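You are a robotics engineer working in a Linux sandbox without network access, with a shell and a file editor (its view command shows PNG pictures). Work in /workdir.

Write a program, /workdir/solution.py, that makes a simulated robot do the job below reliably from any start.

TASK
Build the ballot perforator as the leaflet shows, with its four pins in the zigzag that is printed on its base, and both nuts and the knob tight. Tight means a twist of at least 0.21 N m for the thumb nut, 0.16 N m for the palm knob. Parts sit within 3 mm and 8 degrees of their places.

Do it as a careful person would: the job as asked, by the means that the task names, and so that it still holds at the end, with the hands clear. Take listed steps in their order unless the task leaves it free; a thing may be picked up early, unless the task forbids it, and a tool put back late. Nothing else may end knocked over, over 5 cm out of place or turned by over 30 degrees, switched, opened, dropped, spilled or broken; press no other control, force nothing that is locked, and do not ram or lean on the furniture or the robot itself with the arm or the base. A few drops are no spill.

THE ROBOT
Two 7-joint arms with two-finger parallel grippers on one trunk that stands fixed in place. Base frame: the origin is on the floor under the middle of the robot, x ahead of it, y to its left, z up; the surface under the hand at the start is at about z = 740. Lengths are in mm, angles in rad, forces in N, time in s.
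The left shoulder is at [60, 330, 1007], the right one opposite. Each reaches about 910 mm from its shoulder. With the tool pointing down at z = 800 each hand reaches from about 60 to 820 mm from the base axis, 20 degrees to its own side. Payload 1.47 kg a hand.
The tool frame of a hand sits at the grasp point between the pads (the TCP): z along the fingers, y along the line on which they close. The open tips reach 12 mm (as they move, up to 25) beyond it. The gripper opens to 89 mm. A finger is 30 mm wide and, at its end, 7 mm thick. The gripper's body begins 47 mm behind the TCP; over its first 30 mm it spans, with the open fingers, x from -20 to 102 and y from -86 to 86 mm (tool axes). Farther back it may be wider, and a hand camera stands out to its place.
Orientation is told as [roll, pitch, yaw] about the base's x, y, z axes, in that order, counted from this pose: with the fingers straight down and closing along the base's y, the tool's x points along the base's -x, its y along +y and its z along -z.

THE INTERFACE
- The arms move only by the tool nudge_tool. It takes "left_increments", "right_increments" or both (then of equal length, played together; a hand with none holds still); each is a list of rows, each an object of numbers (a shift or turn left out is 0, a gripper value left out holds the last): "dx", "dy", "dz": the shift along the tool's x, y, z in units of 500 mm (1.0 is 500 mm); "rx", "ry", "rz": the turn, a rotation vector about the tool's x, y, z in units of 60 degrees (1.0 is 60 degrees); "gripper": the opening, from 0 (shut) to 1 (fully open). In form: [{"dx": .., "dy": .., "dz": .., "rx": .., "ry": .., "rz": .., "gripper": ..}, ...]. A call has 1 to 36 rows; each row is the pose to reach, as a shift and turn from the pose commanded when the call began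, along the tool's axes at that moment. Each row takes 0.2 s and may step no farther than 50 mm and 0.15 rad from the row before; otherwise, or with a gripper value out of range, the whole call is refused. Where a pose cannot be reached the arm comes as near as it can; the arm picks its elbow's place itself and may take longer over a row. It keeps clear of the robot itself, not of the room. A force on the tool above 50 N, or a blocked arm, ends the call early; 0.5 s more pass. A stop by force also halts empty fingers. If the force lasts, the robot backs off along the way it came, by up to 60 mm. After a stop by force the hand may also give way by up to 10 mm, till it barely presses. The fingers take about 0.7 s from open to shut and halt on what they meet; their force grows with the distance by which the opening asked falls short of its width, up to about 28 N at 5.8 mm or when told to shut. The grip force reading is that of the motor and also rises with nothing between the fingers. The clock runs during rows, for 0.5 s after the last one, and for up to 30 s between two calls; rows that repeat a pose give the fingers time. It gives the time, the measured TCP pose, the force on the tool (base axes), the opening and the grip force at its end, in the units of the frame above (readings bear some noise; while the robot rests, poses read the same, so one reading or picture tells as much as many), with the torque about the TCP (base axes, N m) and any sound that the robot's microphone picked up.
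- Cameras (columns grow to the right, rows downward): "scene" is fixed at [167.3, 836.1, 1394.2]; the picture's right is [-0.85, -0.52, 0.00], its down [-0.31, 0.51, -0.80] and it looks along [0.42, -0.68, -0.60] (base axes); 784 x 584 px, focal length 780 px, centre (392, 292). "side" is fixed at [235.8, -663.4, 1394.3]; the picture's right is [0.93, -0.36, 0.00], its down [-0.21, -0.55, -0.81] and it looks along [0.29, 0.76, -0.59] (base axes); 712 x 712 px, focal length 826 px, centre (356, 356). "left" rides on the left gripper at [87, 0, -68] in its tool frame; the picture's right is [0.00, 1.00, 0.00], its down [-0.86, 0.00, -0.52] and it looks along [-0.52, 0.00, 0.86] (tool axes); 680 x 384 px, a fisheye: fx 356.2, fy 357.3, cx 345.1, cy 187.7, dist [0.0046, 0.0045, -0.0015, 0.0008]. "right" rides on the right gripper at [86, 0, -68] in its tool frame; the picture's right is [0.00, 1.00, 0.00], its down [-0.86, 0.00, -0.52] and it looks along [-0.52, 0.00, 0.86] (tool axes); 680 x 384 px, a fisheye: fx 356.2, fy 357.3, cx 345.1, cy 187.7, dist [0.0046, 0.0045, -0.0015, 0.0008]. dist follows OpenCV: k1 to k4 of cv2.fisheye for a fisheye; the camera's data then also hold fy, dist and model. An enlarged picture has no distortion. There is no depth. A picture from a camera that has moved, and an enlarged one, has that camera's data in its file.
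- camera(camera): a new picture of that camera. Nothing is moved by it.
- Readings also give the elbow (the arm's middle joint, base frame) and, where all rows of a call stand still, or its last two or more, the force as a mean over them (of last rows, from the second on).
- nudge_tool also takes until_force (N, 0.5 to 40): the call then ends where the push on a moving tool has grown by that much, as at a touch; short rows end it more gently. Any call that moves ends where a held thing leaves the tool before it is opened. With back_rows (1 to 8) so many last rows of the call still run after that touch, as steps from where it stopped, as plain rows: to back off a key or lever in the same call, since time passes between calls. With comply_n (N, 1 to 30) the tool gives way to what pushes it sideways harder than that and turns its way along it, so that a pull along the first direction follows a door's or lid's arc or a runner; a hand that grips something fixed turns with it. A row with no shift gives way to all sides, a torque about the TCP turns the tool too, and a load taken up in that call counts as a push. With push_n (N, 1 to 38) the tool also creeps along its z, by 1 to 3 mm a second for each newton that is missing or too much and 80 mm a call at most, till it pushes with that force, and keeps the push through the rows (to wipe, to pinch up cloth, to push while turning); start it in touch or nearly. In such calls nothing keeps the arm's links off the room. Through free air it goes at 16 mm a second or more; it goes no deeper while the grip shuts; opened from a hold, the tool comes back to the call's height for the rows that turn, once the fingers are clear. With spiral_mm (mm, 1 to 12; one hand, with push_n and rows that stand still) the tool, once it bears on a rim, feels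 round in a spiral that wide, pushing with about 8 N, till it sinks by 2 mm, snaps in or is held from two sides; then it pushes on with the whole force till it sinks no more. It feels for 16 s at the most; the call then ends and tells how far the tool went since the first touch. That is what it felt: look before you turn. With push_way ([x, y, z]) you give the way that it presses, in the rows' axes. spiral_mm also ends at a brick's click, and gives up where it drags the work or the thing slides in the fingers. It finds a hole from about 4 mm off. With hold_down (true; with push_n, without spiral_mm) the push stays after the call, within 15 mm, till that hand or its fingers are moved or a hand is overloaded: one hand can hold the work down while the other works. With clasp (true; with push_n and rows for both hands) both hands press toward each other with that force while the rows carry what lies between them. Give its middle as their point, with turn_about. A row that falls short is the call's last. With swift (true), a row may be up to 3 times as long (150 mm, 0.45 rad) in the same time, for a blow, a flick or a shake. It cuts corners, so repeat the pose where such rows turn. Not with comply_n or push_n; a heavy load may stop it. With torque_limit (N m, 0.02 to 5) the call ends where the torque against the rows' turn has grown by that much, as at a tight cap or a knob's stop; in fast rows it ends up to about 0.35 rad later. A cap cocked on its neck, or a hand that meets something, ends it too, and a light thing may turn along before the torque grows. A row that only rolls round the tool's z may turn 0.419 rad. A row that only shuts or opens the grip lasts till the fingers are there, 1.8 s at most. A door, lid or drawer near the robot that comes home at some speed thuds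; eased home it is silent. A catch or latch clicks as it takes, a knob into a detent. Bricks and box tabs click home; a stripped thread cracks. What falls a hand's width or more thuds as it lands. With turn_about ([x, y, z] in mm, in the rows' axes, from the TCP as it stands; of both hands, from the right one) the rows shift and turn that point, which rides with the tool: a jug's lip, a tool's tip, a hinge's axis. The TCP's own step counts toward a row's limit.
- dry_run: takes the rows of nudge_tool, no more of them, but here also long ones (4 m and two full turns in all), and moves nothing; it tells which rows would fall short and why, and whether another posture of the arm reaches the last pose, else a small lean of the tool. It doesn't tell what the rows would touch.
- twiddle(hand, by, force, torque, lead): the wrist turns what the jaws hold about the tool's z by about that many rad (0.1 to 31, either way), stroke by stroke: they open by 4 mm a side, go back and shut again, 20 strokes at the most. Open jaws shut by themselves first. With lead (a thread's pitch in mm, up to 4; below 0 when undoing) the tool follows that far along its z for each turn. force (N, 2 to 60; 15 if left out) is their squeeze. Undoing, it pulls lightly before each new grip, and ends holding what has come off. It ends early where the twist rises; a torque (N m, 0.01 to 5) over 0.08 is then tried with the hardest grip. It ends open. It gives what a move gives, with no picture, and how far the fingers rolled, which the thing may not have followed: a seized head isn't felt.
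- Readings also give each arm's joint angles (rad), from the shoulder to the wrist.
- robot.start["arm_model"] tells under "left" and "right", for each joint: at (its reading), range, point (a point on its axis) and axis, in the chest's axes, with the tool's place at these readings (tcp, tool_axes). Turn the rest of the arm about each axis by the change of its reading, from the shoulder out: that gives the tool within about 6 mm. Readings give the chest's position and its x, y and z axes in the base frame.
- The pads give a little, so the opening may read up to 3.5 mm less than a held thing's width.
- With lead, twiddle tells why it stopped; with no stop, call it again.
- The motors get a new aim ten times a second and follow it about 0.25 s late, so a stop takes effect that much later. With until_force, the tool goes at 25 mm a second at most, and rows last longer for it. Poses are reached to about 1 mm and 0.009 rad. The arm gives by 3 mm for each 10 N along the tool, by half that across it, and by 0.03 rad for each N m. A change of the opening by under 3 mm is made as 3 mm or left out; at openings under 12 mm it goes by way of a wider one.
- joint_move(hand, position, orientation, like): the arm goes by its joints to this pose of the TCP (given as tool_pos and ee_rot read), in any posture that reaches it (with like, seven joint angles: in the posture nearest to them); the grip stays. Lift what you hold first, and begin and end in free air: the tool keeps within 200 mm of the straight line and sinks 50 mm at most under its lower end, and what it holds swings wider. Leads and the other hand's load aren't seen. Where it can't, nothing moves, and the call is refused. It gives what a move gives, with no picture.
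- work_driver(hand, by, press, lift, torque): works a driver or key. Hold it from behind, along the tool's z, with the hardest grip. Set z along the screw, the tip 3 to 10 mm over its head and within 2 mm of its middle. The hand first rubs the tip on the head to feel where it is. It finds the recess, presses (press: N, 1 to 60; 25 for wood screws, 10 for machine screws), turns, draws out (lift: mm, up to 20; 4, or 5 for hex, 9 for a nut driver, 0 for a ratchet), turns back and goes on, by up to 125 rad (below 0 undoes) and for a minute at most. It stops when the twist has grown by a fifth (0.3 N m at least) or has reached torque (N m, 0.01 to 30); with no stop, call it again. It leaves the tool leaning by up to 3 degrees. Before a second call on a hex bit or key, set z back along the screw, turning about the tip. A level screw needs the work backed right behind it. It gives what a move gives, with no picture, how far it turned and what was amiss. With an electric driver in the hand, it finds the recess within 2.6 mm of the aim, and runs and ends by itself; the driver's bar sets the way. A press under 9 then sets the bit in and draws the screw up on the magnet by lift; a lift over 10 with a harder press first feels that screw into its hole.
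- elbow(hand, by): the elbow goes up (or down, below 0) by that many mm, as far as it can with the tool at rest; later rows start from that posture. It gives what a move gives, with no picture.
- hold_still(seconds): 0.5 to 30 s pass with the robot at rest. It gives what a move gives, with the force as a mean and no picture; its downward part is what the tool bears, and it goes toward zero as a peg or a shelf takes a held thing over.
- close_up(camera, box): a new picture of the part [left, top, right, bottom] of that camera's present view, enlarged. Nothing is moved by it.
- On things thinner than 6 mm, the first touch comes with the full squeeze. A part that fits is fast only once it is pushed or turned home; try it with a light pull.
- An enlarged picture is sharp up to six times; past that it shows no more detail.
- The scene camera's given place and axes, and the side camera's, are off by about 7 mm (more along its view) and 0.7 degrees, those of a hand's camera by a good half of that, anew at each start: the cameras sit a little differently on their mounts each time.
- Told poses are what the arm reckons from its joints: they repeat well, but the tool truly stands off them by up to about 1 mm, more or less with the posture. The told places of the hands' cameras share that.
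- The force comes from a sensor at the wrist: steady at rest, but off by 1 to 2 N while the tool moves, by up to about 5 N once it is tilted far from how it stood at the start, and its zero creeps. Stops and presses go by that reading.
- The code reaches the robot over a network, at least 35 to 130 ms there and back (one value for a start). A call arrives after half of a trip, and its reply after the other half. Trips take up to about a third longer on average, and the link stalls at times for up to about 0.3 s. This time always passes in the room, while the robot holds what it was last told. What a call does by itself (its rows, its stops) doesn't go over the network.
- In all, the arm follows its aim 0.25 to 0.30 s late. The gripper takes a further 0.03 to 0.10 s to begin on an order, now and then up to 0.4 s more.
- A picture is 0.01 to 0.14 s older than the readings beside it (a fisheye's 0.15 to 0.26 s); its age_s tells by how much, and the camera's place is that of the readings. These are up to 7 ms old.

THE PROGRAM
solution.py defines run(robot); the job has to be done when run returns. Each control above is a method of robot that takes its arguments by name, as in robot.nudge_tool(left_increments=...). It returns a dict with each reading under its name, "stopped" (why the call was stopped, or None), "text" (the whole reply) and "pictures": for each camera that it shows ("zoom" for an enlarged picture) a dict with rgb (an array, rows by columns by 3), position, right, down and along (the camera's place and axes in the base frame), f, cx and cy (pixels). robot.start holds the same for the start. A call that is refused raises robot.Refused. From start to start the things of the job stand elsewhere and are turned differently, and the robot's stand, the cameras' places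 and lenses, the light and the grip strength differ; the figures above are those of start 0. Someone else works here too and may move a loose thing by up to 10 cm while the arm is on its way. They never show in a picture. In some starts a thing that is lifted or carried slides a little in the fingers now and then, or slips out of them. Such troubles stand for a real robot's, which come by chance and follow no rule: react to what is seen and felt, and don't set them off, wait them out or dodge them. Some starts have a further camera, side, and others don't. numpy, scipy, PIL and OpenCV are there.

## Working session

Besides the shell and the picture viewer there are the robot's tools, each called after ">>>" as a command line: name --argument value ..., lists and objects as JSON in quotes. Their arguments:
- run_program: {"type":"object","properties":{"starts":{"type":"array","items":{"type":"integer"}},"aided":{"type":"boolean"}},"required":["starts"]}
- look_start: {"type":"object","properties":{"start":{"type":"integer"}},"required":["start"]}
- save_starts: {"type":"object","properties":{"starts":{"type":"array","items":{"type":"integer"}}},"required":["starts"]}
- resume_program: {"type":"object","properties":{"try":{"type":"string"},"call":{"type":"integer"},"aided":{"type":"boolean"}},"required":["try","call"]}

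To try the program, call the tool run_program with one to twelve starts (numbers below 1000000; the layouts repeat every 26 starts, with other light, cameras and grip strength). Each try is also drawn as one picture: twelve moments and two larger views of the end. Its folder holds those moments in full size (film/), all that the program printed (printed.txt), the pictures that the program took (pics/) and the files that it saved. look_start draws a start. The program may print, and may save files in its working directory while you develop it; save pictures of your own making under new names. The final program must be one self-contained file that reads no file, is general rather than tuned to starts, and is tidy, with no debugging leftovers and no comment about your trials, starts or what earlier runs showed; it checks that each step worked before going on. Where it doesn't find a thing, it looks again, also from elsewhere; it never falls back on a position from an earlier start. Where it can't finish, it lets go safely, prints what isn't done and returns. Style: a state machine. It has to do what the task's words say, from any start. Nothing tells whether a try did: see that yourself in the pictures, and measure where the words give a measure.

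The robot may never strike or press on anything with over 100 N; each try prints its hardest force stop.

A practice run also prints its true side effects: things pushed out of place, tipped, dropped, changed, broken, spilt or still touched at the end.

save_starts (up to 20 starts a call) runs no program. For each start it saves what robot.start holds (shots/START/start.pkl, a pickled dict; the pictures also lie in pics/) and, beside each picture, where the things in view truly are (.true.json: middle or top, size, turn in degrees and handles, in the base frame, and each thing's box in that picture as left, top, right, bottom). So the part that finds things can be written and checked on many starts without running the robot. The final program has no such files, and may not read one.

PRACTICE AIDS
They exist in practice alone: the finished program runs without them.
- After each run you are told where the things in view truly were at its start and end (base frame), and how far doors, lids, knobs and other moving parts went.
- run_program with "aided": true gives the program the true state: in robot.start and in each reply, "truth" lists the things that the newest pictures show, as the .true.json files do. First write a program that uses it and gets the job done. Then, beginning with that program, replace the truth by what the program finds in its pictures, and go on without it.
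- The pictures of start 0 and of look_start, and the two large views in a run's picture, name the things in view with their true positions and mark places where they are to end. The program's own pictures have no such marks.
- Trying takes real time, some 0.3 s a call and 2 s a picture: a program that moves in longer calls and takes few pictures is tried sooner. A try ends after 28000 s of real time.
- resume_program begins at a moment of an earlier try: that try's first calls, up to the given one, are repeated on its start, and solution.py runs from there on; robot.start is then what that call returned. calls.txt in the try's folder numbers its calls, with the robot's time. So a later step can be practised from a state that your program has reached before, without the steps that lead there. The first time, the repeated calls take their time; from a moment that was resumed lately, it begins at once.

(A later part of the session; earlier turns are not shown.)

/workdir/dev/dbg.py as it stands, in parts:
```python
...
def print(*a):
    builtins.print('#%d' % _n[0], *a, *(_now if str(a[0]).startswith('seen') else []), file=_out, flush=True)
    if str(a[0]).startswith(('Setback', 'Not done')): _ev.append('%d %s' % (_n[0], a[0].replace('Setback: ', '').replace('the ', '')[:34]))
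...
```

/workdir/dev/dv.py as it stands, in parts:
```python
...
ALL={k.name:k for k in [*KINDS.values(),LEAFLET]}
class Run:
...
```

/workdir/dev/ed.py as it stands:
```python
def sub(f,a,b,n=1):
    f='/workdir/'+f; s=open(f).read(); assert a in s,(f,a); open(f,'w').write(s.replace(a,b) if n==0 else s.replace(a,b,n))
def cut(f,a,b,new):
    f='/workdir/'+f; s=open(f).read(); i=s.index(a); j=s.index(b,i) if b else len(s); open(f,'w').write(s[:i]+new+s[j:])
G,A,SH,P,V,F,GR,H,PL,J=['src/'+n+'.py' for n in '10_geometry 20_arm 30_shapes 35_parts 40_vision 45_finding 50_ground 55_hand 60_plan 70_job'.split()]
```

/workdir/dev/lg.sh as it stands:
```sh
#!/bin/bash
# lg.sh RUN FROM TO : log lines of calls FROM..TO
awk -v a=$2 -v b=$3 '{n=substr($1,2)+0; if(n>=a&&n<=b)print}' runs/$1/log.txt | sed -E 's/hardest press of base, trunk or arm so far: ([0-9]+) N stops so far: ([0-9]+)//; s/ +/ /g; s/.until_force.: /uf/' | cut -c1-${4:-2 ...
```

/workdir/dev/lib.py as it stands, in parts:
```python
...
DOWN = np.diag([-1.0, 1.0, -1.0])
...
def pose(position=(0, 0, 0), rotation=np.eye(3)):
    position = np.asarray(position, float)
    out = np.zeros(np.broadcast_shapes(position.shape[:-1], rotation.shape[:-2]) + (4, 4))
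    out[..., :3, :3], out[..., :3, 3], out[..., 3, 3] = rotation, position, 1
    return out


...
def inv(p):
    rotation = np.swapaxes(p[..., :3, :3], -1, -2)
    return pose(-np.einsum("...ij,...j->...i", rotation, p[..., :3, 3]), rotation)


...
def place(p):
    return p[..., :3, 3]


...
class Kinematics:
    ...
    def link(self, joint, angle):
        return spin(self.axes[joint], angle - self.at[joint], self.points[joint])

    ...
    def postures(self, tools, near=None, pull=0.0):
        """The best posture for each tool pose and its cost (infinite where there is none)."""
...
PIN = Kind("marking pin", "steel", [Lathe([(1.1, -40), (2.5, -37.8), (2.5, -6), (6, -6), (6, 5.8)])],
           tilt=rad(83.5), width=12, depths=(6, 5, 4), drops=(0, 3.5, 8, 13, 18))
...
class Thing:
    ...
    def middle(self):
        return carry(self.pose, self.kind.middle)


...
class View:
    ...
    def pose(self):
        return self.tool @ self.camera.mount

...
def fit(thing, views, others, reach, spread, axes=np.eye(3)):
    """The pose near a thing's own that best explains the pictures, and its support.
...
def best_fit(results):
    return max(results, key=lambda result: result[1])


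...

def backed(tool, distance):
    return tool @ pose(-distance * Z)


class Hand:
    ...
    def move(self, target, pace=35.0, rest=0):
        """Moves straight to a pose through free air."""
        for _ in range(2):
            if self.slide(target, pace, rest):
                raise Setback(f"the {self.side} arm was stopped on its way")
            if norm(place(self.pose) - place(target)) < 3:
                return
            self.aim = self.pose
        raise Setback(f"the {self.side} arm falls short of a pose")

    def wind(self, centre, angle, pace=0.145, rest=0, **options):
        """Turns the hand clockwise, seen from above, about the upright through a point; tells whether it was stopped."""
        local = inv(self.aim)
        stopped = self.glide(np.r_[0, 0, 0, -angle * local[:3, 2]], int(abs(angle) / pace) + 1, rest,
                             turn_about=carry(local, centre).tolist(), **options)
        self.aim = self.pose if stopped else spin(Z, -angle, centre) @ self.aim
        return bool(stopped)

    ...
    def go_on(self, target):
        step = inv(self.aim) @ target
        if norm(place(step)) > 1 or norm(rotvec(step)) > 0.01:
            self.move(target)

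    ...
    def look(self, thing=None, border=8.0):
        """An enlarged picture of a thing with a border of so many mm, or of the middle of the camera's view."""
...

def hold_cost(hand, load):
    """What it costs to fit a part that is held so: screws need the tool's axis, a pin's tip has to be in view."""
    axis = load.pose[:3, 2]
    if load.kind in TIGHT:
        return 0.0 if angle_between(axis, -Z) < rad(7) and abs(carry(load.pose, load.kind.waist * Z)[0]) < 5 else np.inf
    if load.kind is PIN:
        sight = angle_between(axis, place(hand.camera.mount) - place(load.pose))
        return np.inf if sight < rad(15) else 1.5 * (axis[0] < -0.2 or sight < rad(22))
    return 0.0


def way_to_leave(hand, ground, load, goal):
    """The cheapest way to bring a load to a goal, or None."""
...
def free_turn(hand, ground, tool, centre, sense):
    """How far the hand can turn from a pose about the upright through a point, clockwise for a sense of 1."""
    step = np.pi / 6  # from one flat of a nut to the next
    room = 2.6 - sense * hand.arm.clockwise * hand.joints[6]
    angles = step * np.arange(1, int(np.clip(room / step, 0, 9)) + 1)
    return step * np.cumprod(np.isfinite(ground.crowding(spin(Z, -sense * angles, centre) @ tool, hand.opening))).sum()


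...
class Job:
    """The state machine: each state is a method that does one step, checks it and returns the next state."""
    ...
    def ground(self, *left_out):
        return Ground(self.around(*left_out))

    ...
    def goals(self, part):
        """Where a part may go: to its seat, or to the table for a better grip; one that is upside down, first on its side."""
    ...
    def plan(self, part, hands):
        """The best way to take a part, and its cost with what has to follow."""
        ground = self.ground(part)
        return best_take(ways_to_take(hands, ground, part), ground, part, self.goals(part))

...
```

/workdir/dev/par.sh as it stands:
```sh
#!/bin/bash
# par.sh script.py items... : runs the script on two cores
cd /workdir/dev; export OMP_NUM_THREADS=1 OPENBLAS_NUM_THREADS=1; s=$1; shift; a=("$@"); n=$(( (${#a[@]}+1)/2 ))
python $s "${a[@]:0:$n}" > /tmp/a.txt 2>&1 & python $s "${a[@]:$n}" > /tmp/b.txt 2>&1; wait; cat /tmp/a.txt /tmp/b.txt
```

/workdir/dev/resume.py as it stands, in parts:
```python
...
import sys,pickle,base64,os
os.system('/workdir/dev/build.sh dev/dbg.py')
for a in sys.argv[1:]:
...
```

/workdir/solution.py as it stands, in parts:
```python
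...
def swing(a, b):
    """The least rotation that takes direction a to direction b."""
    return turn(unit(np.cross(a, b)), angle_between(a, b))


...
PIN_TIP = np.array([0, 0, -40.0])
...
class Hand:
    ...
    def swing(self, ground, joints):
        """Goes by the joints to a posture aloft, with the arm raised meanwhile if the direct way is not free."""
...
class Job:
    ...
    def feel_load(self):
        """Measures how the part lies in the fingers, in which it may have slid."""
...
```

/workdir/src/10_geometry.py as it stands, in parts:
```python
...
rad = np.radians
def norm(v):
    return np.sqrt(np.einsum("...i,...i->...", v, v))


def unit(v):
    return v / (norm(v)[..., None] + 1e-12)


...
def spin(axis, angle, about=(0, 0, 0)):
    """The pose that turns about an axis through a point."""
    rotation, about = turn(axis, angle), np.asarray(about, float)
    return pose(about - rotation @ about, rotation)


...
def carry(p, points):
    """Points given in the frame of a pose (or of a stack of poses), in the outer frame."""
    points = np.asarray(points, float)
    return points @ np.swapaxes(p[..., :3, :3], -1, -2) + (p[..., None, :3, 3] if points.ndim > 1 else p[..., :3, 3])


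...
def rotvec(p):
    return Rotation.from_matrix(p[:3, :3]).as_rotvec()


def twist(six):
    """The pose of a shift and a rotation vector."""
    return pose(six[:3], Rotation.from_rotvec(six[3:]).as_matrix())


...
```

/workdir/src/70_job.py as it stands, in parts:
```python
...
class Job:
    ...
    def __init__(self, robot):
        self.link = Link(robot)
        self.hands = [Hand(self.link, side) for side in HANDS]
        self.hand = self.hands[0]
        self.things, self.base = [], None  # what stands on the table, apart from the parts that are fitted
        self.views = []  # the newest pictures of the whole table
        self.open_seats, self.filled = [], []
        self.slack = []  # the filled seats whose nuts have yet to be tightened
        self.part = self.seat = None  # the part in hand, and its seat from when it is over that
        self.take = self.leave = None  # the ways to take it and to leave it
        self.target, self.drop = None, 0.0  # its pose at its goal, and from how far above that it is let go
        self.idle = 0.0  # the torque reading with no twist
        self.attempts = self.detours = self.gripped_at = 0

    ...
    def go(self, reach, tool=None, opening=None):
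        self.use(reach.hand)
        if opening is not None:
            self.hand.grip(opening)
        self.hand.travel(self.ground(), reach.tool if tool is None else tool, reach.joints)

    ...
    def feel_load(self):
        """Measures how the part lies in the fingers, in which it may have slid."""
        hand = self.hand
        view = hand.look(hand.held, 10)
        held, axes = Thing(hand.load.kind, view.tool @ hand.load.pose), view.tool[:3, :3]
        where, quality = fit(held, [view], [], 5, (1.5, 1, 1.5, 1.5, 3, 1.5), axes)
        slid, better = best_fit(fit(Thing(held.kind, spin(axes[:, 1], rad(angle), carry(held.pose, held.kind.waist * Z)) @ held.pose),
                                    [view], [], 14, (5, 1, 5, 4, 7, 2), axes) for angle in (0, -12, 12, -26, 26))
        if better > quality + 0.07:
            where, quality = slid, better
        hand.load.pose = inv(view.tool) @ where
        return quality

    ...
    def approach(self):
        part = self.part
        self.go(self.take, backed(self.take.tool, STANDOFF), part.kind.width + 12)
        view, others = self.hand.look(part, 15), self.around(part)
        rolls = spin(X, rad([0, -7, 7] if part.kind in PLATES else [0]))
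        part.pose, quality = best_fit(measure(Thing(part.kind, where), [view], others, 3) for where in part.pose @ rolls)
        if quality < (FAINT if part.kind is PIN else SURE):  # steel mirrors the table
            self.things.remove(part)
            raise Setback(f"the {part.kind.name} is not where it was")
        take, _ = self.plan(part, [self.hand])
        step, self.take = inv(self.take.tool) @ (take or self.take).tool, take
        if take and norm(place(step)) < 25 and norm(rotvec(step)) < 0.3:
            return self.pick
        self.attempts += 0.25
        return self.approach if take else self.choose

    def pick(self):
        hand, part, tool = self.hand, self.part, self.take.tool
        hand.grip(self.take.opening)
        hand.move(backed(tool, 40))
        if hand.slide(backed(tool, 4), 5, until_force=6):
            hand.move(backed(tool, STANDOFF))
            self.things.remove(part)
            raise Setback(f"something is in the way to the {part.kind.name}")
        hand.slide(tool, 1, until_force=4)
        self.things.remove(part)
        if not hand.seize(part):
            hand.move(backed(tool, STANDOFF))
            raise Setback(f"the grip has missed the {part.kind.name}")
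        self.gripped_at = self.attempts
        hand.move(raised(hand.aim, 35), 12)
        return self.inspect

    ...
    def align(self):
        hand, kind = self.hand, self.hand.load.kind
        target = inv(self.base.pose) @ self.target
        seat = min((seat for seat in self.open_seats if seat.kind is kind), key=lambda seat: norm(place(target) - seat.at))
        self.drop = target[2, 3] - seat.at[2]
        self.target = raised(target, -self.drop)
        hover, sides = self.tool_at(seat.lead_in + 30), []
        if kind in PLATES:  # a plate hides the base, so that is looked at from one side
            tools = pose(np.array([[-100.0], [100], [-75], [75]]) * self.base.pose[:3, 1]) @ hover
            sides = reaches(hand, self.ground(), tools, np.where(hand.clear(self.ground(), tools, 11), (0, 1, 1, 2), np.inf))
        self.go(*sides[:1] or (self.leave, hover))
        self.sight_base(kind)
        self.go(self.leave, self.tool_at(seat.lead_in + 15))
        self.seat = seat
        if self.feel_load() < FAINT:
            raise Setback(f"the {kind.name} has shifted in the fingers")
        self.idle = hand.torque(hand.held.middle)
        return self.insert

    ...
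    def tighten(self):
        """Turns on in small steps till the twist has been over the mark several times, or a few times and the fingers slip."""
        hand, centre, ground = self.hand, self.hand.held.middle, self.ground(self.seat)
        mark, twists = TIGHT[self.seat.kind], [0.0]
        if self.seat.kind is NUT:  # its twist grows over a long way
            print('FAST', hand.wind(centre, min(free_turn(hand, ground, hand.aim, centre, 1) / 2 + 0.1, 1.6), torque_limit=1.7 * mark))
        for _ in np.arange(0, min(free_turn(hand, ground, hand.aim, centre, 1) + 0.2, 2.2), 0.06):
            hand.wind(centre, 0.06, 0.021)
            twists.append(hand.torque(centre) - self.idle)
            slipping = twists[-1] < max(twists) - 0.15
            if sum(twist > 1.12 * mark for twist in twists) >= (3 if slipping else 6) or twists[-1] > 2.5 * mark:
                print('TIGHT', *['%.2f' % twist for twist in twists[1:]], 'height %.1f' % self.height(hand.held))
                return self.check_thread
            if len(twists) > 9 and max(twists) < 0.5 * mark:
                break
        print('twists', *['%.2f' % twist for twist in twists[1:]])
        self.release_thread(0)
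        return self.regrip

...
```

```bash
cd /workdir; grep -E "PART|Setback|Not done|HUNT|set_down" runs/026_start17/log.txt | tail -22 | sed -E 's/ +/ /g; s/marking //' | cut -c1-80 | tr '\n' ';'; echo; grep -hE "Setback|TOUCH|thud|crack" runs/026_start{4,8,13,14}/log.txt | cut -c1-100; for s in 4 5 8 9 12 13 14; do echo -n "$s F$(grep -oE ' w 52.[0-9] [0-9.]+' runs/026_start$s/log.txt | head -1 | cut -d' ' -f4): "; grep -E "FAST|TIGHT|twists" runs/026_start$s/log.txt | awk '{if($2=="FAST")printf "%s ",substr($3,1,1); else {m=0; for(i=3;i<=NF;i++){if($i=="height")break; if($i+0>m)m=$i+0}; printf "%s%d/%.2f ",substr($2,1,2),i-3,m}}'; echo; done
```

```text
#54 PART die plate [469. 448. 745.] left cost 0.1 pitch/roll [-0. -0.];#85 PART guide plate [663. 341. 757.] left cost 0.0 pitch/roll [-0. -1.];#109 PART buffer sleeve [481. 161. 750.] left cost 0.0 pitch/roll [-0. -0.];#131 PART buffer sleeve [683. 220. 751.] left cost 0.0 pitch/roll [-0. 0.];#155 PART pin plate [500. -51. 752.] left cost 0.0 pitch/roll [7. 0.];#181 PART pin [508. 73. 745.] right cost 0.7 pitch/roll [0. 0.];#210 PART pin [625. 469. 745.] left cost 0.6 pitch/roll [0. 0.];#239 PART pin [ 783. -209. 745.] right cost 2.5 pitch/roll [ 0. -7.];#268 PART pin [673. 60. 744.] left cost 7.3 pitch/roll [32. -0.];#283 set_down;#290 PART pin [450. 60. 745.] left cost 2.2 pitch/roll [-0. -7.];#473 Not done: pin not fitted, press plate not fitted, thumb nut not fitted, thu;
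#115 Setback: the grip has missed the buffer sleeve.
#9 Setback: the left arm falls short of a pose.
#68 Setback: the grip has missed the die plate.
#421 Setback: the marking pin does not go in.
#464 Setback: the marking pin does not go in.
#150     l nudge 4  p 625.1 148.9 922.8 F -0.2 -0.2 0.4 w 0.0 22.7 heard: thud stopped in row 4 (lef
#151 Setback: the buffer sleeve has slipped.
4 F27.8: T TI6/0.33 T TI6/0.35 T TI11/0.33 TI5/0.57 
5 F27.9: F tw4/0.23 T TI6/0.41 T TI5/0.38 T TI5/0.39 TI5/0.52 
8 F22.7: T TI8/0.27 F TI27/0.25 F TI21/0.27 TI6/0.39 
9 F27.4: T TI10/0.30 T TI9/0.33 T TI11/0.36 TI6/0.59 
12 F: T TI6/0.38 F TI11/0.39 T TI12/0.35 TI6/0.65 
13 F: T TI6/0.28 F TI19/0.43 T TI12/0.43 TI6/0.56 
14 F: F tw4/0.20 T TI7/0.39 F TI16/0.28 T TI4/0.37 TI6/0.61 
```

```bash
cd /workdir && dev/lg.sh 026_start17 290 306 90 | sed -E 's/ F .*//' | tr '\n' ';'; echo; echo; dev/lg.sh 026_start8 5 11 250 | sed -E 's/ F [-0-9. ]+w//'; echo; dev/lg.sh 026_start13 376 388 100 | sed 's/nudge //'; dev/lg.sh 026_start13 421 428 100 | sed 's/nudge //'; python dev/dv.py 026_start13 378 380 426;  cp v/a.png v/b.png; python dev/dv.py 026_start17 294 298 302; python -c "
import cv2,numpy as np
cv2.imwrite('v/a.png',cv2.resize(np.vstack([cv2.imread('v/b.png'),cv2.imread('v/a.png')]),None,fx=.8,fy=.8,interpolation=cv2.INTER_AREA))"
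```

```text
#290 l nudge 2 p 464.8 57.3 825.9;#290 choose;#290 PART marking pin [450. 60. 745.] left cost 2.2 pitch/roll [-0. -7.];#290 approach;#291 l nudge 1 p 465.3 57.0 826.4;#292 l nudge 3 p 465.3 57.2 926.6;#293 l joint p 478.7 50.1 922.1;#294 l nudge 3 p 479.3 50.4 821.2;#295 MOVED marking pin [450.0, 60.0, 745.0] 91.0;#295 fit marking pin q 0.53 [0.17 0.17 0.02] [ 0. -0. 1.35];#295 approach;#296 l nudge 3 p 478.5 50.9 921.5;#297 l joint p 483.8 60.6 921.6;#298 l nudge 3 p 484.3 60.8 821.5;#299 fit marking pin q 0.55 [0.21 0.14 0.01] [-0. 0. 0.01];#299 approach;#300 l nudge 3 p 484.0 61.6 921.8;#301 l joint p 479.7 51.8 921.5;#302 l nudge 3 p 479.2 51.5 821.0;#303 fit marking pin q 0.54 [-0.3 -0.02 0.02] [ 0. -0. -0.09];#303 approach;#304 l nudge 3 p 479.0 52.0 921.5;#305 l joint p 484.5 61.3 921.2;#306 l nudge 3 p 483.9 61.4 821.1;

#6 l nudge 5 p 730.6 541.7 987.1 88.8 0.0
#8 l nudge 6 p 720.7 343.9 988.0 88.8 0.1
#9 l nudge 1 p 722.2 337.8 987.6 88.8 0.0
#9 Setback: the left arm falls short of a pose.
#9 recover
#9 survey
#10 l joint p 365.3 564.0 988.3 88.8 0.1

#376 l joint p 418.5 -0.9 985.6 F 0.2 0.5 0.4 w 11.9 27.9
#377 l joint p 420.1 77.0 954.8 F -0.3 0.0 0.2 w 11.9 28.5
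#378 l joint p 439.8 138.1 983.4 F 0.1 0.4 0.3 w 11.9 27.6
#379 l joint p 447.0 156.0 948.8 F 0.5 0.6 0.7 w 11.9 27.3
#380 l 2 p 447.0 155.9 889.2 F 0.3 0.6 0.8 w 11.9 27.6
#381 fit pin plate q 0.82 [-0.5 0.42 -0.15] [-0.04 0.03 -0.04]
#382 l 1 p 446.9 156.9 873.6 F 0.1 0.5 0.4 w 11.9 27.7
#383 fit marking pin q 0.65 [-0.06 -0.3 -0.01] [-0.02 0.95 -0.5 ]
#383 insert
#384 l 8 {uf6} p 447.3 156.8 859.7 F 0.3 0.6 0.7 w 11.9 28.1
#385 l 7 p 447.7 156.9 857.9 F -1.1 0.5 9.7 w 11.9 28.6
#386 l 4 p 447.8 156.9 857.8 F -1.6 0.8 8.4 w 11.9 27.7
#387 l 4 p 447.9 157.1 857.8 F -1.5 -0.2 8.7 w 11.9 28.3
#388 l 4 p 447.9 157.1 857.8 F -1.5 -0.3 8.6 w 11.9 28.3
#421 l 4 p 449.6 157.8 874.1 F 0.3 0.6 0.1 w 11.9 27.9
#421 Setback: the marking pin does not go in.
#421 recover
#421 inspect
#422 fit marking pin q 0.66 [-0.08 0. 0.13] [-0.02 -0.6 -0.1 ]
#422 align
#423 l 1 p 448.0 157.4 889.5 F 0.5 0.6 0.1 w 11.9 27.7
#424 fit pin plate q 0.82 [ 0.12 0.14 -0.16] [-0.04 0.04 -0.19]
#425 l 1 p 447.7 156.5 874.0 F 0.7 0.6 0.4 w 11.9 27.8
#426 fit marking pin q 0.66 [-0.17 0.07 -0.15] [-0.03 -0.81 -0.23]
#426 insert
#427 l 8 {uf6} p 447.4 156.6 859.4 F 0.5 0.7 0.4 w 11.9 28.0
#428 l 7 p 447.4 156.5 857.1 F -1.0 0.7 8.5 w 11.9 28.1
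```

View /workdir/v/a.png

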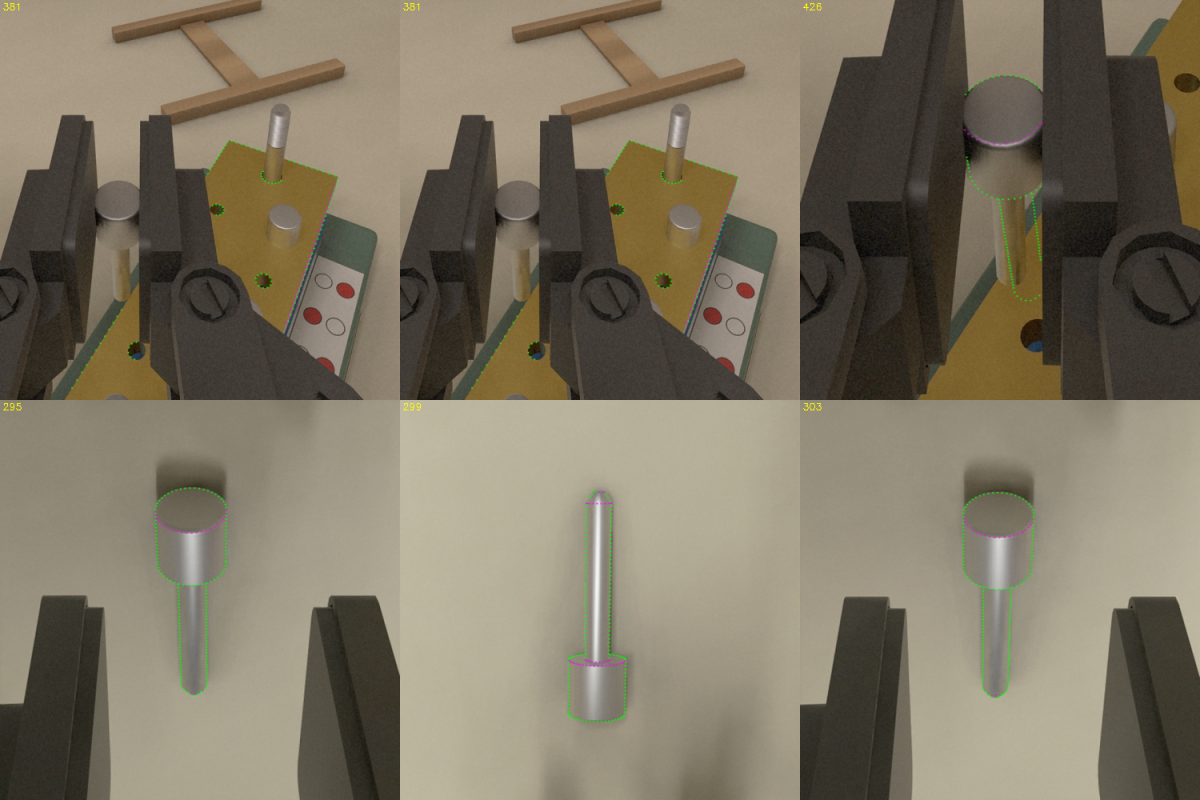

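```bash
cd /workdir/dev && cat > snap.py <<'E'
"""job(run, call): a Job restored offline from a snapshot (readings faked from the aims)"""
from dv import *; import io,zlib,types
np.set_printoptions(precision=2,suppress=True)
class U(pickle.Unpickler):
    def persistent_load(s,p): return s.link if p=='link' else None if p=='none' else getattr(lib,p[3:]) if p.startswith('cls') else ALL[p]
def job(run,call):
    r=Run(run); S=r.d['snaps']; n=max(k for k in S if k<=call); u=U(io.BytesIO(zlib.decompress(S[n][2]))); u.link=types.SimpleNamespace(readings={})
    j=Job.__new__(Job); j.__dict__.update(u.load())
    for h in j.hands:
        R=u.link.readings; R[h.side+'_tool_pos']=place(h.aim); R[h.side+'_ee_rot']=Rotation.from_matrix(h.aim[:3,:3]@DOWN).as_euler('xyz'); R[h.side+'_joint angles']=h.arm.postures(h.aim[None])[0][0]; R[h.side+'_grip_width']=h.load.kind.width if h.load else 30
    return j,r
def explain(j,part,hands):
    take,cost=j.plan(part,hands); load=Thing(part.kind,inv(take.tool)@part.pose); G=j.goals(part); W=[way_to_leave(take.hand,j.ground(part),load,g) for g in G]
    print(take.hand.side,'take %.1f total %.1f'%(take.cost,cost),'axis',load.pose[:3,2],place(load.pose),[w and round(w.cost,1) for w in W])
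E
python - <<'E'
from snap import *
for n in (268,290,295,299):
    j,r=job('026_start17',n); p=[t for t in j.things if t.kind is PIN and t.middle[2]<760][0]
    for h in j.hands: explain(j,p,[h])
import collections; Yc=collections.defaultdict(list)
for d in glob.glob('/workdir/runs/02[126]_*/dbg.pkl'):
    D=pickle.load(open(d,'rb')); seen=set()
    for f in D['fits']:
        v=D['views'][f['n']]
        if v['by']=='feel_load' and f['n'] not in seen: seen.add(f['n']); Yc[f['kind']].append(np.degrees((inv(v['tool'])@f['pose'])[1,2]))
for k,v in Yc.items(): print(k,len(v),np.percentile(np.abs(v),[50,90,98,100]))
E
```

```text
left take 7.3 total 11.1 axis [-0.78 -0.   -0.62] [-11.5    0.    21.16] [np.float64(3.8), np.float64(4.1), np.float64(39.1)]Traceback (most recent call last):
  File "<stdin>", line 4, in <module>
  File "/workdir/dev/snap.py", line 13, in explain
    take,cost=j.plan(part,hands); load=Thing(part.kind,inv(take.tool)@part.pose); G=j.goals(part); W=[way_to_leave(take.hand,j.ground(part),load,g) for g in G]
                                                           ^^^^^^^^^
AttributeError: 'NoneType' object has no attribute 'tool'
```

```bash
cd /workdir/dev && sed -i 's/    take,cost=j.plan(part,hands); load=/    take,cost=j.plan(part,hands)\n    if not take: return print("none")\n    load=/; s/round(w.cost,1)/round(float(w.cost),1)/' snap.py && python - <<'E'
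from snap import *
for n in (290,295,299):
    j,r=job('026_start17',n); p=[t for t in j.things if t.kind is PIN and t.middle[2]<760][0]
    for h in j.hands: explain(j,p,[h])
import collections; Yc=collections.defaultdict(list)
for d in glob.glob('/workdir/runs/02[126]_*/dbg.pkl'):
    D=pickle.load(open(d,'rb')); seen=set()
    for f in D['fits']:
        v=D['views'][f['n']]
        if v['by']=='feel_load' and f['n'] not in seen: seen.add(f['n']); Yc[f['kind']].append(np.degrees((inv(v['tool'])@f['pose'])[1,2]))
for k,v in Yc.items(): print(k,len(v),np.percentile(np.abs(v),[50,90,98,100]))
E
cd ..; dev/lg.sh 026_start13 366 374 100 | grep -E "fit|PART"; dev/lg.sh 026_start17 274 283 100 | grep -E "fit|PART"
```

```text
left take 2.2 total 4.5 axis [ 0.99  0.   -0.11] [-11.5    0.    20.56] [2.2, 10.0, 45.0]
right take 1.5 total 5.3 axis [-0.97 -0.   -0.25] [ 6.   -0.   21.52] [3.7, 10.1, 45.1]
left take 1.6 total 5.0 axis [-0.97  0.   -0.25] [ 6.    0.   21.52] [3.4, 10.0, 45.0]
right take 1.5 total 5.3 axis [-0.97  0.   -0.25] [ 6.    0.   21.52] [3.7, 10.1, 45.1]
left take 2.2 total 4.5 axis [ 0.99 -0.   -0.11] [-11.5    0.    20.56] [2.2, 10.0, 45.0]
right take 1.5 total 5.3 axis [-0.97  0.   -0.25] [ 6.    0.   21.52] [3.7, 10.1, 45.1]
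die plate 45 [0.13 0.37 0.42 0.5 ]
guide plate 36 [0.13 0.37 0.42 0.42]
buffer sleeve 78 [0.14 0.34 0.4  0.67]
pin plate 37 [0.17 0.39 0.5  0.64]
marking pin 181 [0.2  0.66 2.12 5.66]
press plate 32 [0.19 0.65 1.49 2.25]
thumb nut 76 [0.21 0.41 0.6  0.71]
palm knob 39 [0.12 0.31 0.73 1.2 ]
#368 fit marking pin q 0.57 [-0.01 0.99 0.01] [-0. 0. -0.79]
#374 fit marking pin q 0.43 [0.73 2.67 1.19] [-0.09 1.68 -0.78]
#374 fit marking pin q 0.52 [0.18 1.88 3.27] [-0.52 9.65 -3.16]
#276 fit marking pin q 0.57 [-0.46 0.06 0.01] [ 0. -0. -1.13]
#283 fit marking pin q 0.76 [-0.07 -0.53 -0.33] [-0.5 0.89 0.87]
```

```bash
cd /workdir/dev && cat ../src/00_head.py ../src/10_geometry.py | head -110; cat build.sh; cat > e3.py <<'E'
from ed import *
cut(J,'''        hand = self.hand
        view = hand.look(hand.held, 10)''','        if better > quality','''        hand, kind = self.hand, self.hand.load.kind
        view = hand.look(hand.held, 10)
        held, axes = view.tool @ squared(hand.load), view.tool[:3, :3]
        where, quality = fit(Thing(kind, held), [view], [], 5, (1.5, 1, 1.5, 0.5, 3, 0.5), axes)
        slid, better = best_fit(fit(Thing(kind, spin(axes[:, 1], rad(angle), carry(held, kind.waist * Z)) @ held),
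                                    [view], [], 14, (5, 1, 5, 0.5, 7, 0.5), axes) for angle in (0, -12, 12, -26, 26))
''')
sub(PL,'def hold_cost(hand, load):','''def squared(load):
    """The pose of a load once the pads have turned it flat against themselves and brought it to their middle."""
    kind, axes = load.kind, load.pose[:3, :3]
    across = unit(Y - axes[1, 2] * axes[:, 2]) if kind.round else np.sign(axes[1, 1]) * axes[:, 1]
    waist = carry(load.pose, kind.waist * Z)
    return pose(waist * (1, 0, 1)) @ twist(np.r_[0, 0, 0, np.cross(across, Y)]) @ pose(-waist) @ load.pose


def hold_cost(hand, load):''')
sub(J,'''        part = self.part
        self.go(self.take, backed''','''        part, expected = self.part, self.part.pose
        self.go(self.take, backed''')
cut(J,'        step, self.take = inv(self.take.tool)','    def pick(self):','''        if take and near(self.take.tool, take.tool, 25, 0.3):
            self.take = take
        elif near(expected, part.pose, 2, 0.06):
            self.take.tool = part.pose @ inv(expected) @ self.take.tool
        else:
            self.take = take
            self.attempts += 0.25
            return self.approach if take else self.choose
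        return self.pick

''')
sub(H,'def backed(tool, distance):','''def near(first, second, distance, angle):
    step = inv(first) @ second
    return norm(place(step)) < distance and norm(rotvec(step)) < angle


def backed(tool, distance):''')
sub(H,'''        step = inv(self.aim) @ target
        if norm(place(step)) > 1 or norm(rotvec(step)) > 0.01:
''','''        if not near(self.aim, target, 1, 0.01):
''')
sub(H,'for _ in range(2):\n            if self.slide','for tolerance in (3, 6):\n            if self.slide')
sub(H,'place(target)) < 3:','place(target)) < tolerance:')
sub(J,'''print('FAST', hand.wind(centre, min(free_turn(hand, ground, hand.aim, centre, 1) / 2 + 0.1, 1.6), torque_limit=1.7 * mark))''',
 '''hand.wind(centre, min(free_turn(hand, ground, hand.aim, centre, 1) / 2 + 0.1, 1.6), torque_limit=2.4 * mark)''')
import re
s=open('/workdir/'+J).read()
s=re.sub(r"^( +print\((?:'|misses).*?)(  # DBG)?$",r"\1  # DBG",s,flags=re.M); open('/workdir/'+J,'w').write(s)
E
python e3.py; grep -c DBG ../src/70_job.py
```

```text
"""Builds the ballot perforator: three plates, two sleeves, four pins, press plate, two nuts and the knob.

The hand cameras are calibrated on the base, the parts are found by colour and measured by fitting their
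outlines, and every grip is planned against a model of the arms and of what stands on the table.
A state machine (class Job, at the end) takes the parts in the leaflet's order and checks each step.
Lengths are in mm, angles in rad; a pose is a 4 x 4 matrix.
"""
import functools
import itertools
import time
from dataclasses import dataclass, field

import cv2
import numpy as np
from scipy import ndimage
from scipy.spatial.transform import Rotation

# ---------------------------------------------------------------------------------------------- poses

X, Y, Z = np.eye(3)
DOWN = np.diag([-1.0, 1.0, -1.0])
HANDS = ("left", "right")
rad = np.radians


def norm(v):
    return np.sqrt(np.einsum("...i,...i->...", v, v))


def unit(v):
    return v / (norm(v)[..., None] + 1e-12)


def wrap(angle):
    return (angle + np.pi) % (2 * np.pi) - np.pi


def turn(axis, angle):
    """Rotation about a unit axis, for one angle or an array of them."""
    k = np.array([[0, -axis[2], axis[1]], [axis[2], 0, -axis[0]], [-axis[1], axis[0], 0]])
    a = np.asarray(angle, float)[..., None, None]
    return np.eye(3) + np.sin(a) * k + (1 - np.cos(a)) * (k @ k)


def pose(position=(0, 0, 0), rotation=np.eye(3)):
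    position = np.asarray(position, float)
    out = np.zeros(np.broadcast_shapes(position.shape[:-1], rotation.shape[:-2]) + (4, 4))
    out[..., :3, :3], out[..., :3, 3], out[..., 3, 3] = rotation, position, 1
    return out


def spin(axis, angle, about=(0, 0, 0)):
    """The pose that turns about an axis through a point."""
    rotation, about = turn(axis, angle), np.asarray(about, float)
    return pose(about - rotation @ about, rotation)


def inv(p):
    rotation = np.swapaxes(p[..., :3, :3], -1, -2)
    return pose(-np.einsum("...ij,...j->...i", rotation, p[..., :3, 3]), rotation)


def carry(p, points):
    """Points given in the frame of a pose (or of a stack of poses), in the outer frame."""
    points = np.asarray(points, float)
    return points @ np.swapaxes(p[..., :3, :3], -1, -2) + (p[..., None, :3, 3] if points.ndim > 1 else p[..., :3, 3])


def place(p):
    return p[..., :3, 3]


def raised(p, height):
    return pose(Z * height) @ p


def rotvec(p):
    return Rotation.from_matrix(p[:3, :3]).as_rotvec()


def twist(six):
    """The pose of a shift and a rotation vector."""
    return pose(six[:3], Rotation.from_rotvec(six[3:]).as_matrix())


def angle_between(a, b):
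    return np.arccos(np.clip(np.sum(unit(a) * unit(b), -1), -1, 1))


def heading(v):
    return np.arctan2(v[..., 1], v[..., 0])


def swing(a, b):
    """The least rotation that takes direction a to direction b."""
    return turn(unit(np.cross(a, b)), angle_between(a, b))


def grid(*axes):
    return np.stack(np.meshgrid(*axes, indexing="ij"), -1).reshape(-1, len(axes)).astype(float)


#!/bin/bash
# builds dev/lib.py (for offline use) and, with arguments, solution.py = src + the given files
cd /workdir; cat src/*.py > dev/lib.py
if [ "$1" = final ]; then cat src/*.py > solution.py; elif [ -n "$1" ]; then cat src/*.py "$@" > solution.py; fi
10
```

```bash
cd /workdir/dev && python - <<'E'
from ed import *
sub(PL,'pose(waist * (1, 0, 1)) @ twist(np.r_[0, 0, 0, np.cross(across, Y)]) @','pose(waist * (1, 0, 1), swing(across, Y)) @')
sub('dev/build.sh','then cat src/*.py > solution.py;',"then cat src/*.py | grep -v '# DBG$' > solution.py;")
E
./build.sh; cat > t_feel.py <<'E'
from snap import *
for name in sys.argv[1:]:
    r=Run(name); seen=set(); out=[]
    for f in r.fits:
        if r.d['views'][f['n']]['by']=='feel_load' and f['n'] not in seen and f['kind'] in ('marking pin','press plate'):
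            seen.add(f['n']); v=r.view(f['n']); k=ALL[f['kind']]; h=types.SimpleNamespace(load=Thing(k,inv(v.tool)@f['start']),look=lambda *a:v,held=0)
            q=Job.feel_load(types.SimpleNamespace(hand=h)); P=PIN_TIP if k is PIN else 62*X; d=carry(h.load.pose,P)-carry(inv(v.tool)@f['pose'],P)
            if norm(d)>0.6 or q<0.62: out.append('%d %s q %.2f>%.2f d %s y %.1f'%(f['n'],k.name[-3:],f['q'],q,d.round(1),carry(h.load.pose,P)[1]))
    print(name,len(seen),*out,sep=' | ',flush=True)
E
./par.sh t_feel.py 026_start{13,4,5,8,9,12,14,17} 022_start{0,1,2,7}
```

```text
026_start13 | 17 | 330 pin q 0.56>0.63 d [10.7 -0.4 22.8] y -0.1 | 374 pin q 0.43>0.50 d [-0.4 -2.9 -1.8] y -0.2 | 383 pin q 0.65>0.73 d [-0.1 -2.8  0.5] y -0.0 | 422 pin q 0.66>0.74 d [ 0.1 -2.8  0.4] y -0.0 | 426 pin q 0.66>0.74 d [ 0.2 -3.   1.3] y -0.0 | 465 pin q 0.64>0.71 d [-0.1 -4.2 -0. ] y -0.0
026_start4 | 10
026_start5 | 11
026_start8 | 12 | 203 pin q 0.60>0.60 d [ 0.1 -0.   0. ] y 0.1 | 263 pin q 0.49>0.61 d [11.5  0.  25.3] y 0.0 | 296 pin q 0.58>0.60 d [-0.  0.  0.] y -0.2 | 374 ate q 0.79>0.79 d [-0.8 -0.   0.2] y 0.1
026_start9 | 11 | 298 pin q 0.52>0.54 d [ 0. -0. -0.] y 0.3
026_start12 | 11
026_start14 | 10 | 392 ate q 0.80>0.78 d [-1.4 -0.2  0.8] y -0.1
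026_start17 | 7
022_start0 | 13 | 474 pin q 0.45>0.46 d [-0.2 -0.  -0.6] y -0.4 | 599 pin q 0.69>0.70 d [-0.6 -0.1 -0.8] y 0.2
022_start1 | 11 | 302 pin q 0.79>0.77 d [-0.1  0.  -1. ] y 0.3 | 346 ate q 0.80>0.80 d [ 0.1 -0.   0.9] y -0.1 | 352 ate q 0.77>0.80 d [0.1 0.3 0.9] y -0.1
022_start2 | 10 | 212 pin q 0.45>0.47 d [ 0. -0.  0.] y 0.2 | 406 pin q 0.51>0.51 d [-0.   0.1 -0. ] y 0.0 | 460 pin q 0.49>0.47 d [-0.1  0.7 -0.2] y 0.2
022_start7 | 19 | 290 pin q 0.61>0.62 d [0. 0. 0.] y -0.1 | 292 pin q 0.60>0.60 d [ 0.6  0.  -0.2] y -0.1 | 293 pin q 0.59>0.60 d [ 0.4  0.  -0.1] y -0.1 | 294 pin q 0.60>0.61 d [ 0.1  0.  -0.1] y -0.1 | 352 pin q 0.49>0.50 d [-0.   0.1  0. ] y -0.3 | 413 pin q 0.56>0.57 d [-0.  0.  0.] y -0.0
```

```bash
cd /workdir && dev/build.sh dev/dbg.py && python -c "import ast;ast.parse(open('solution.py').read());print('ok')" && wc solution.py
```

```text
ok
  2077  13288 107971 solution.py
```

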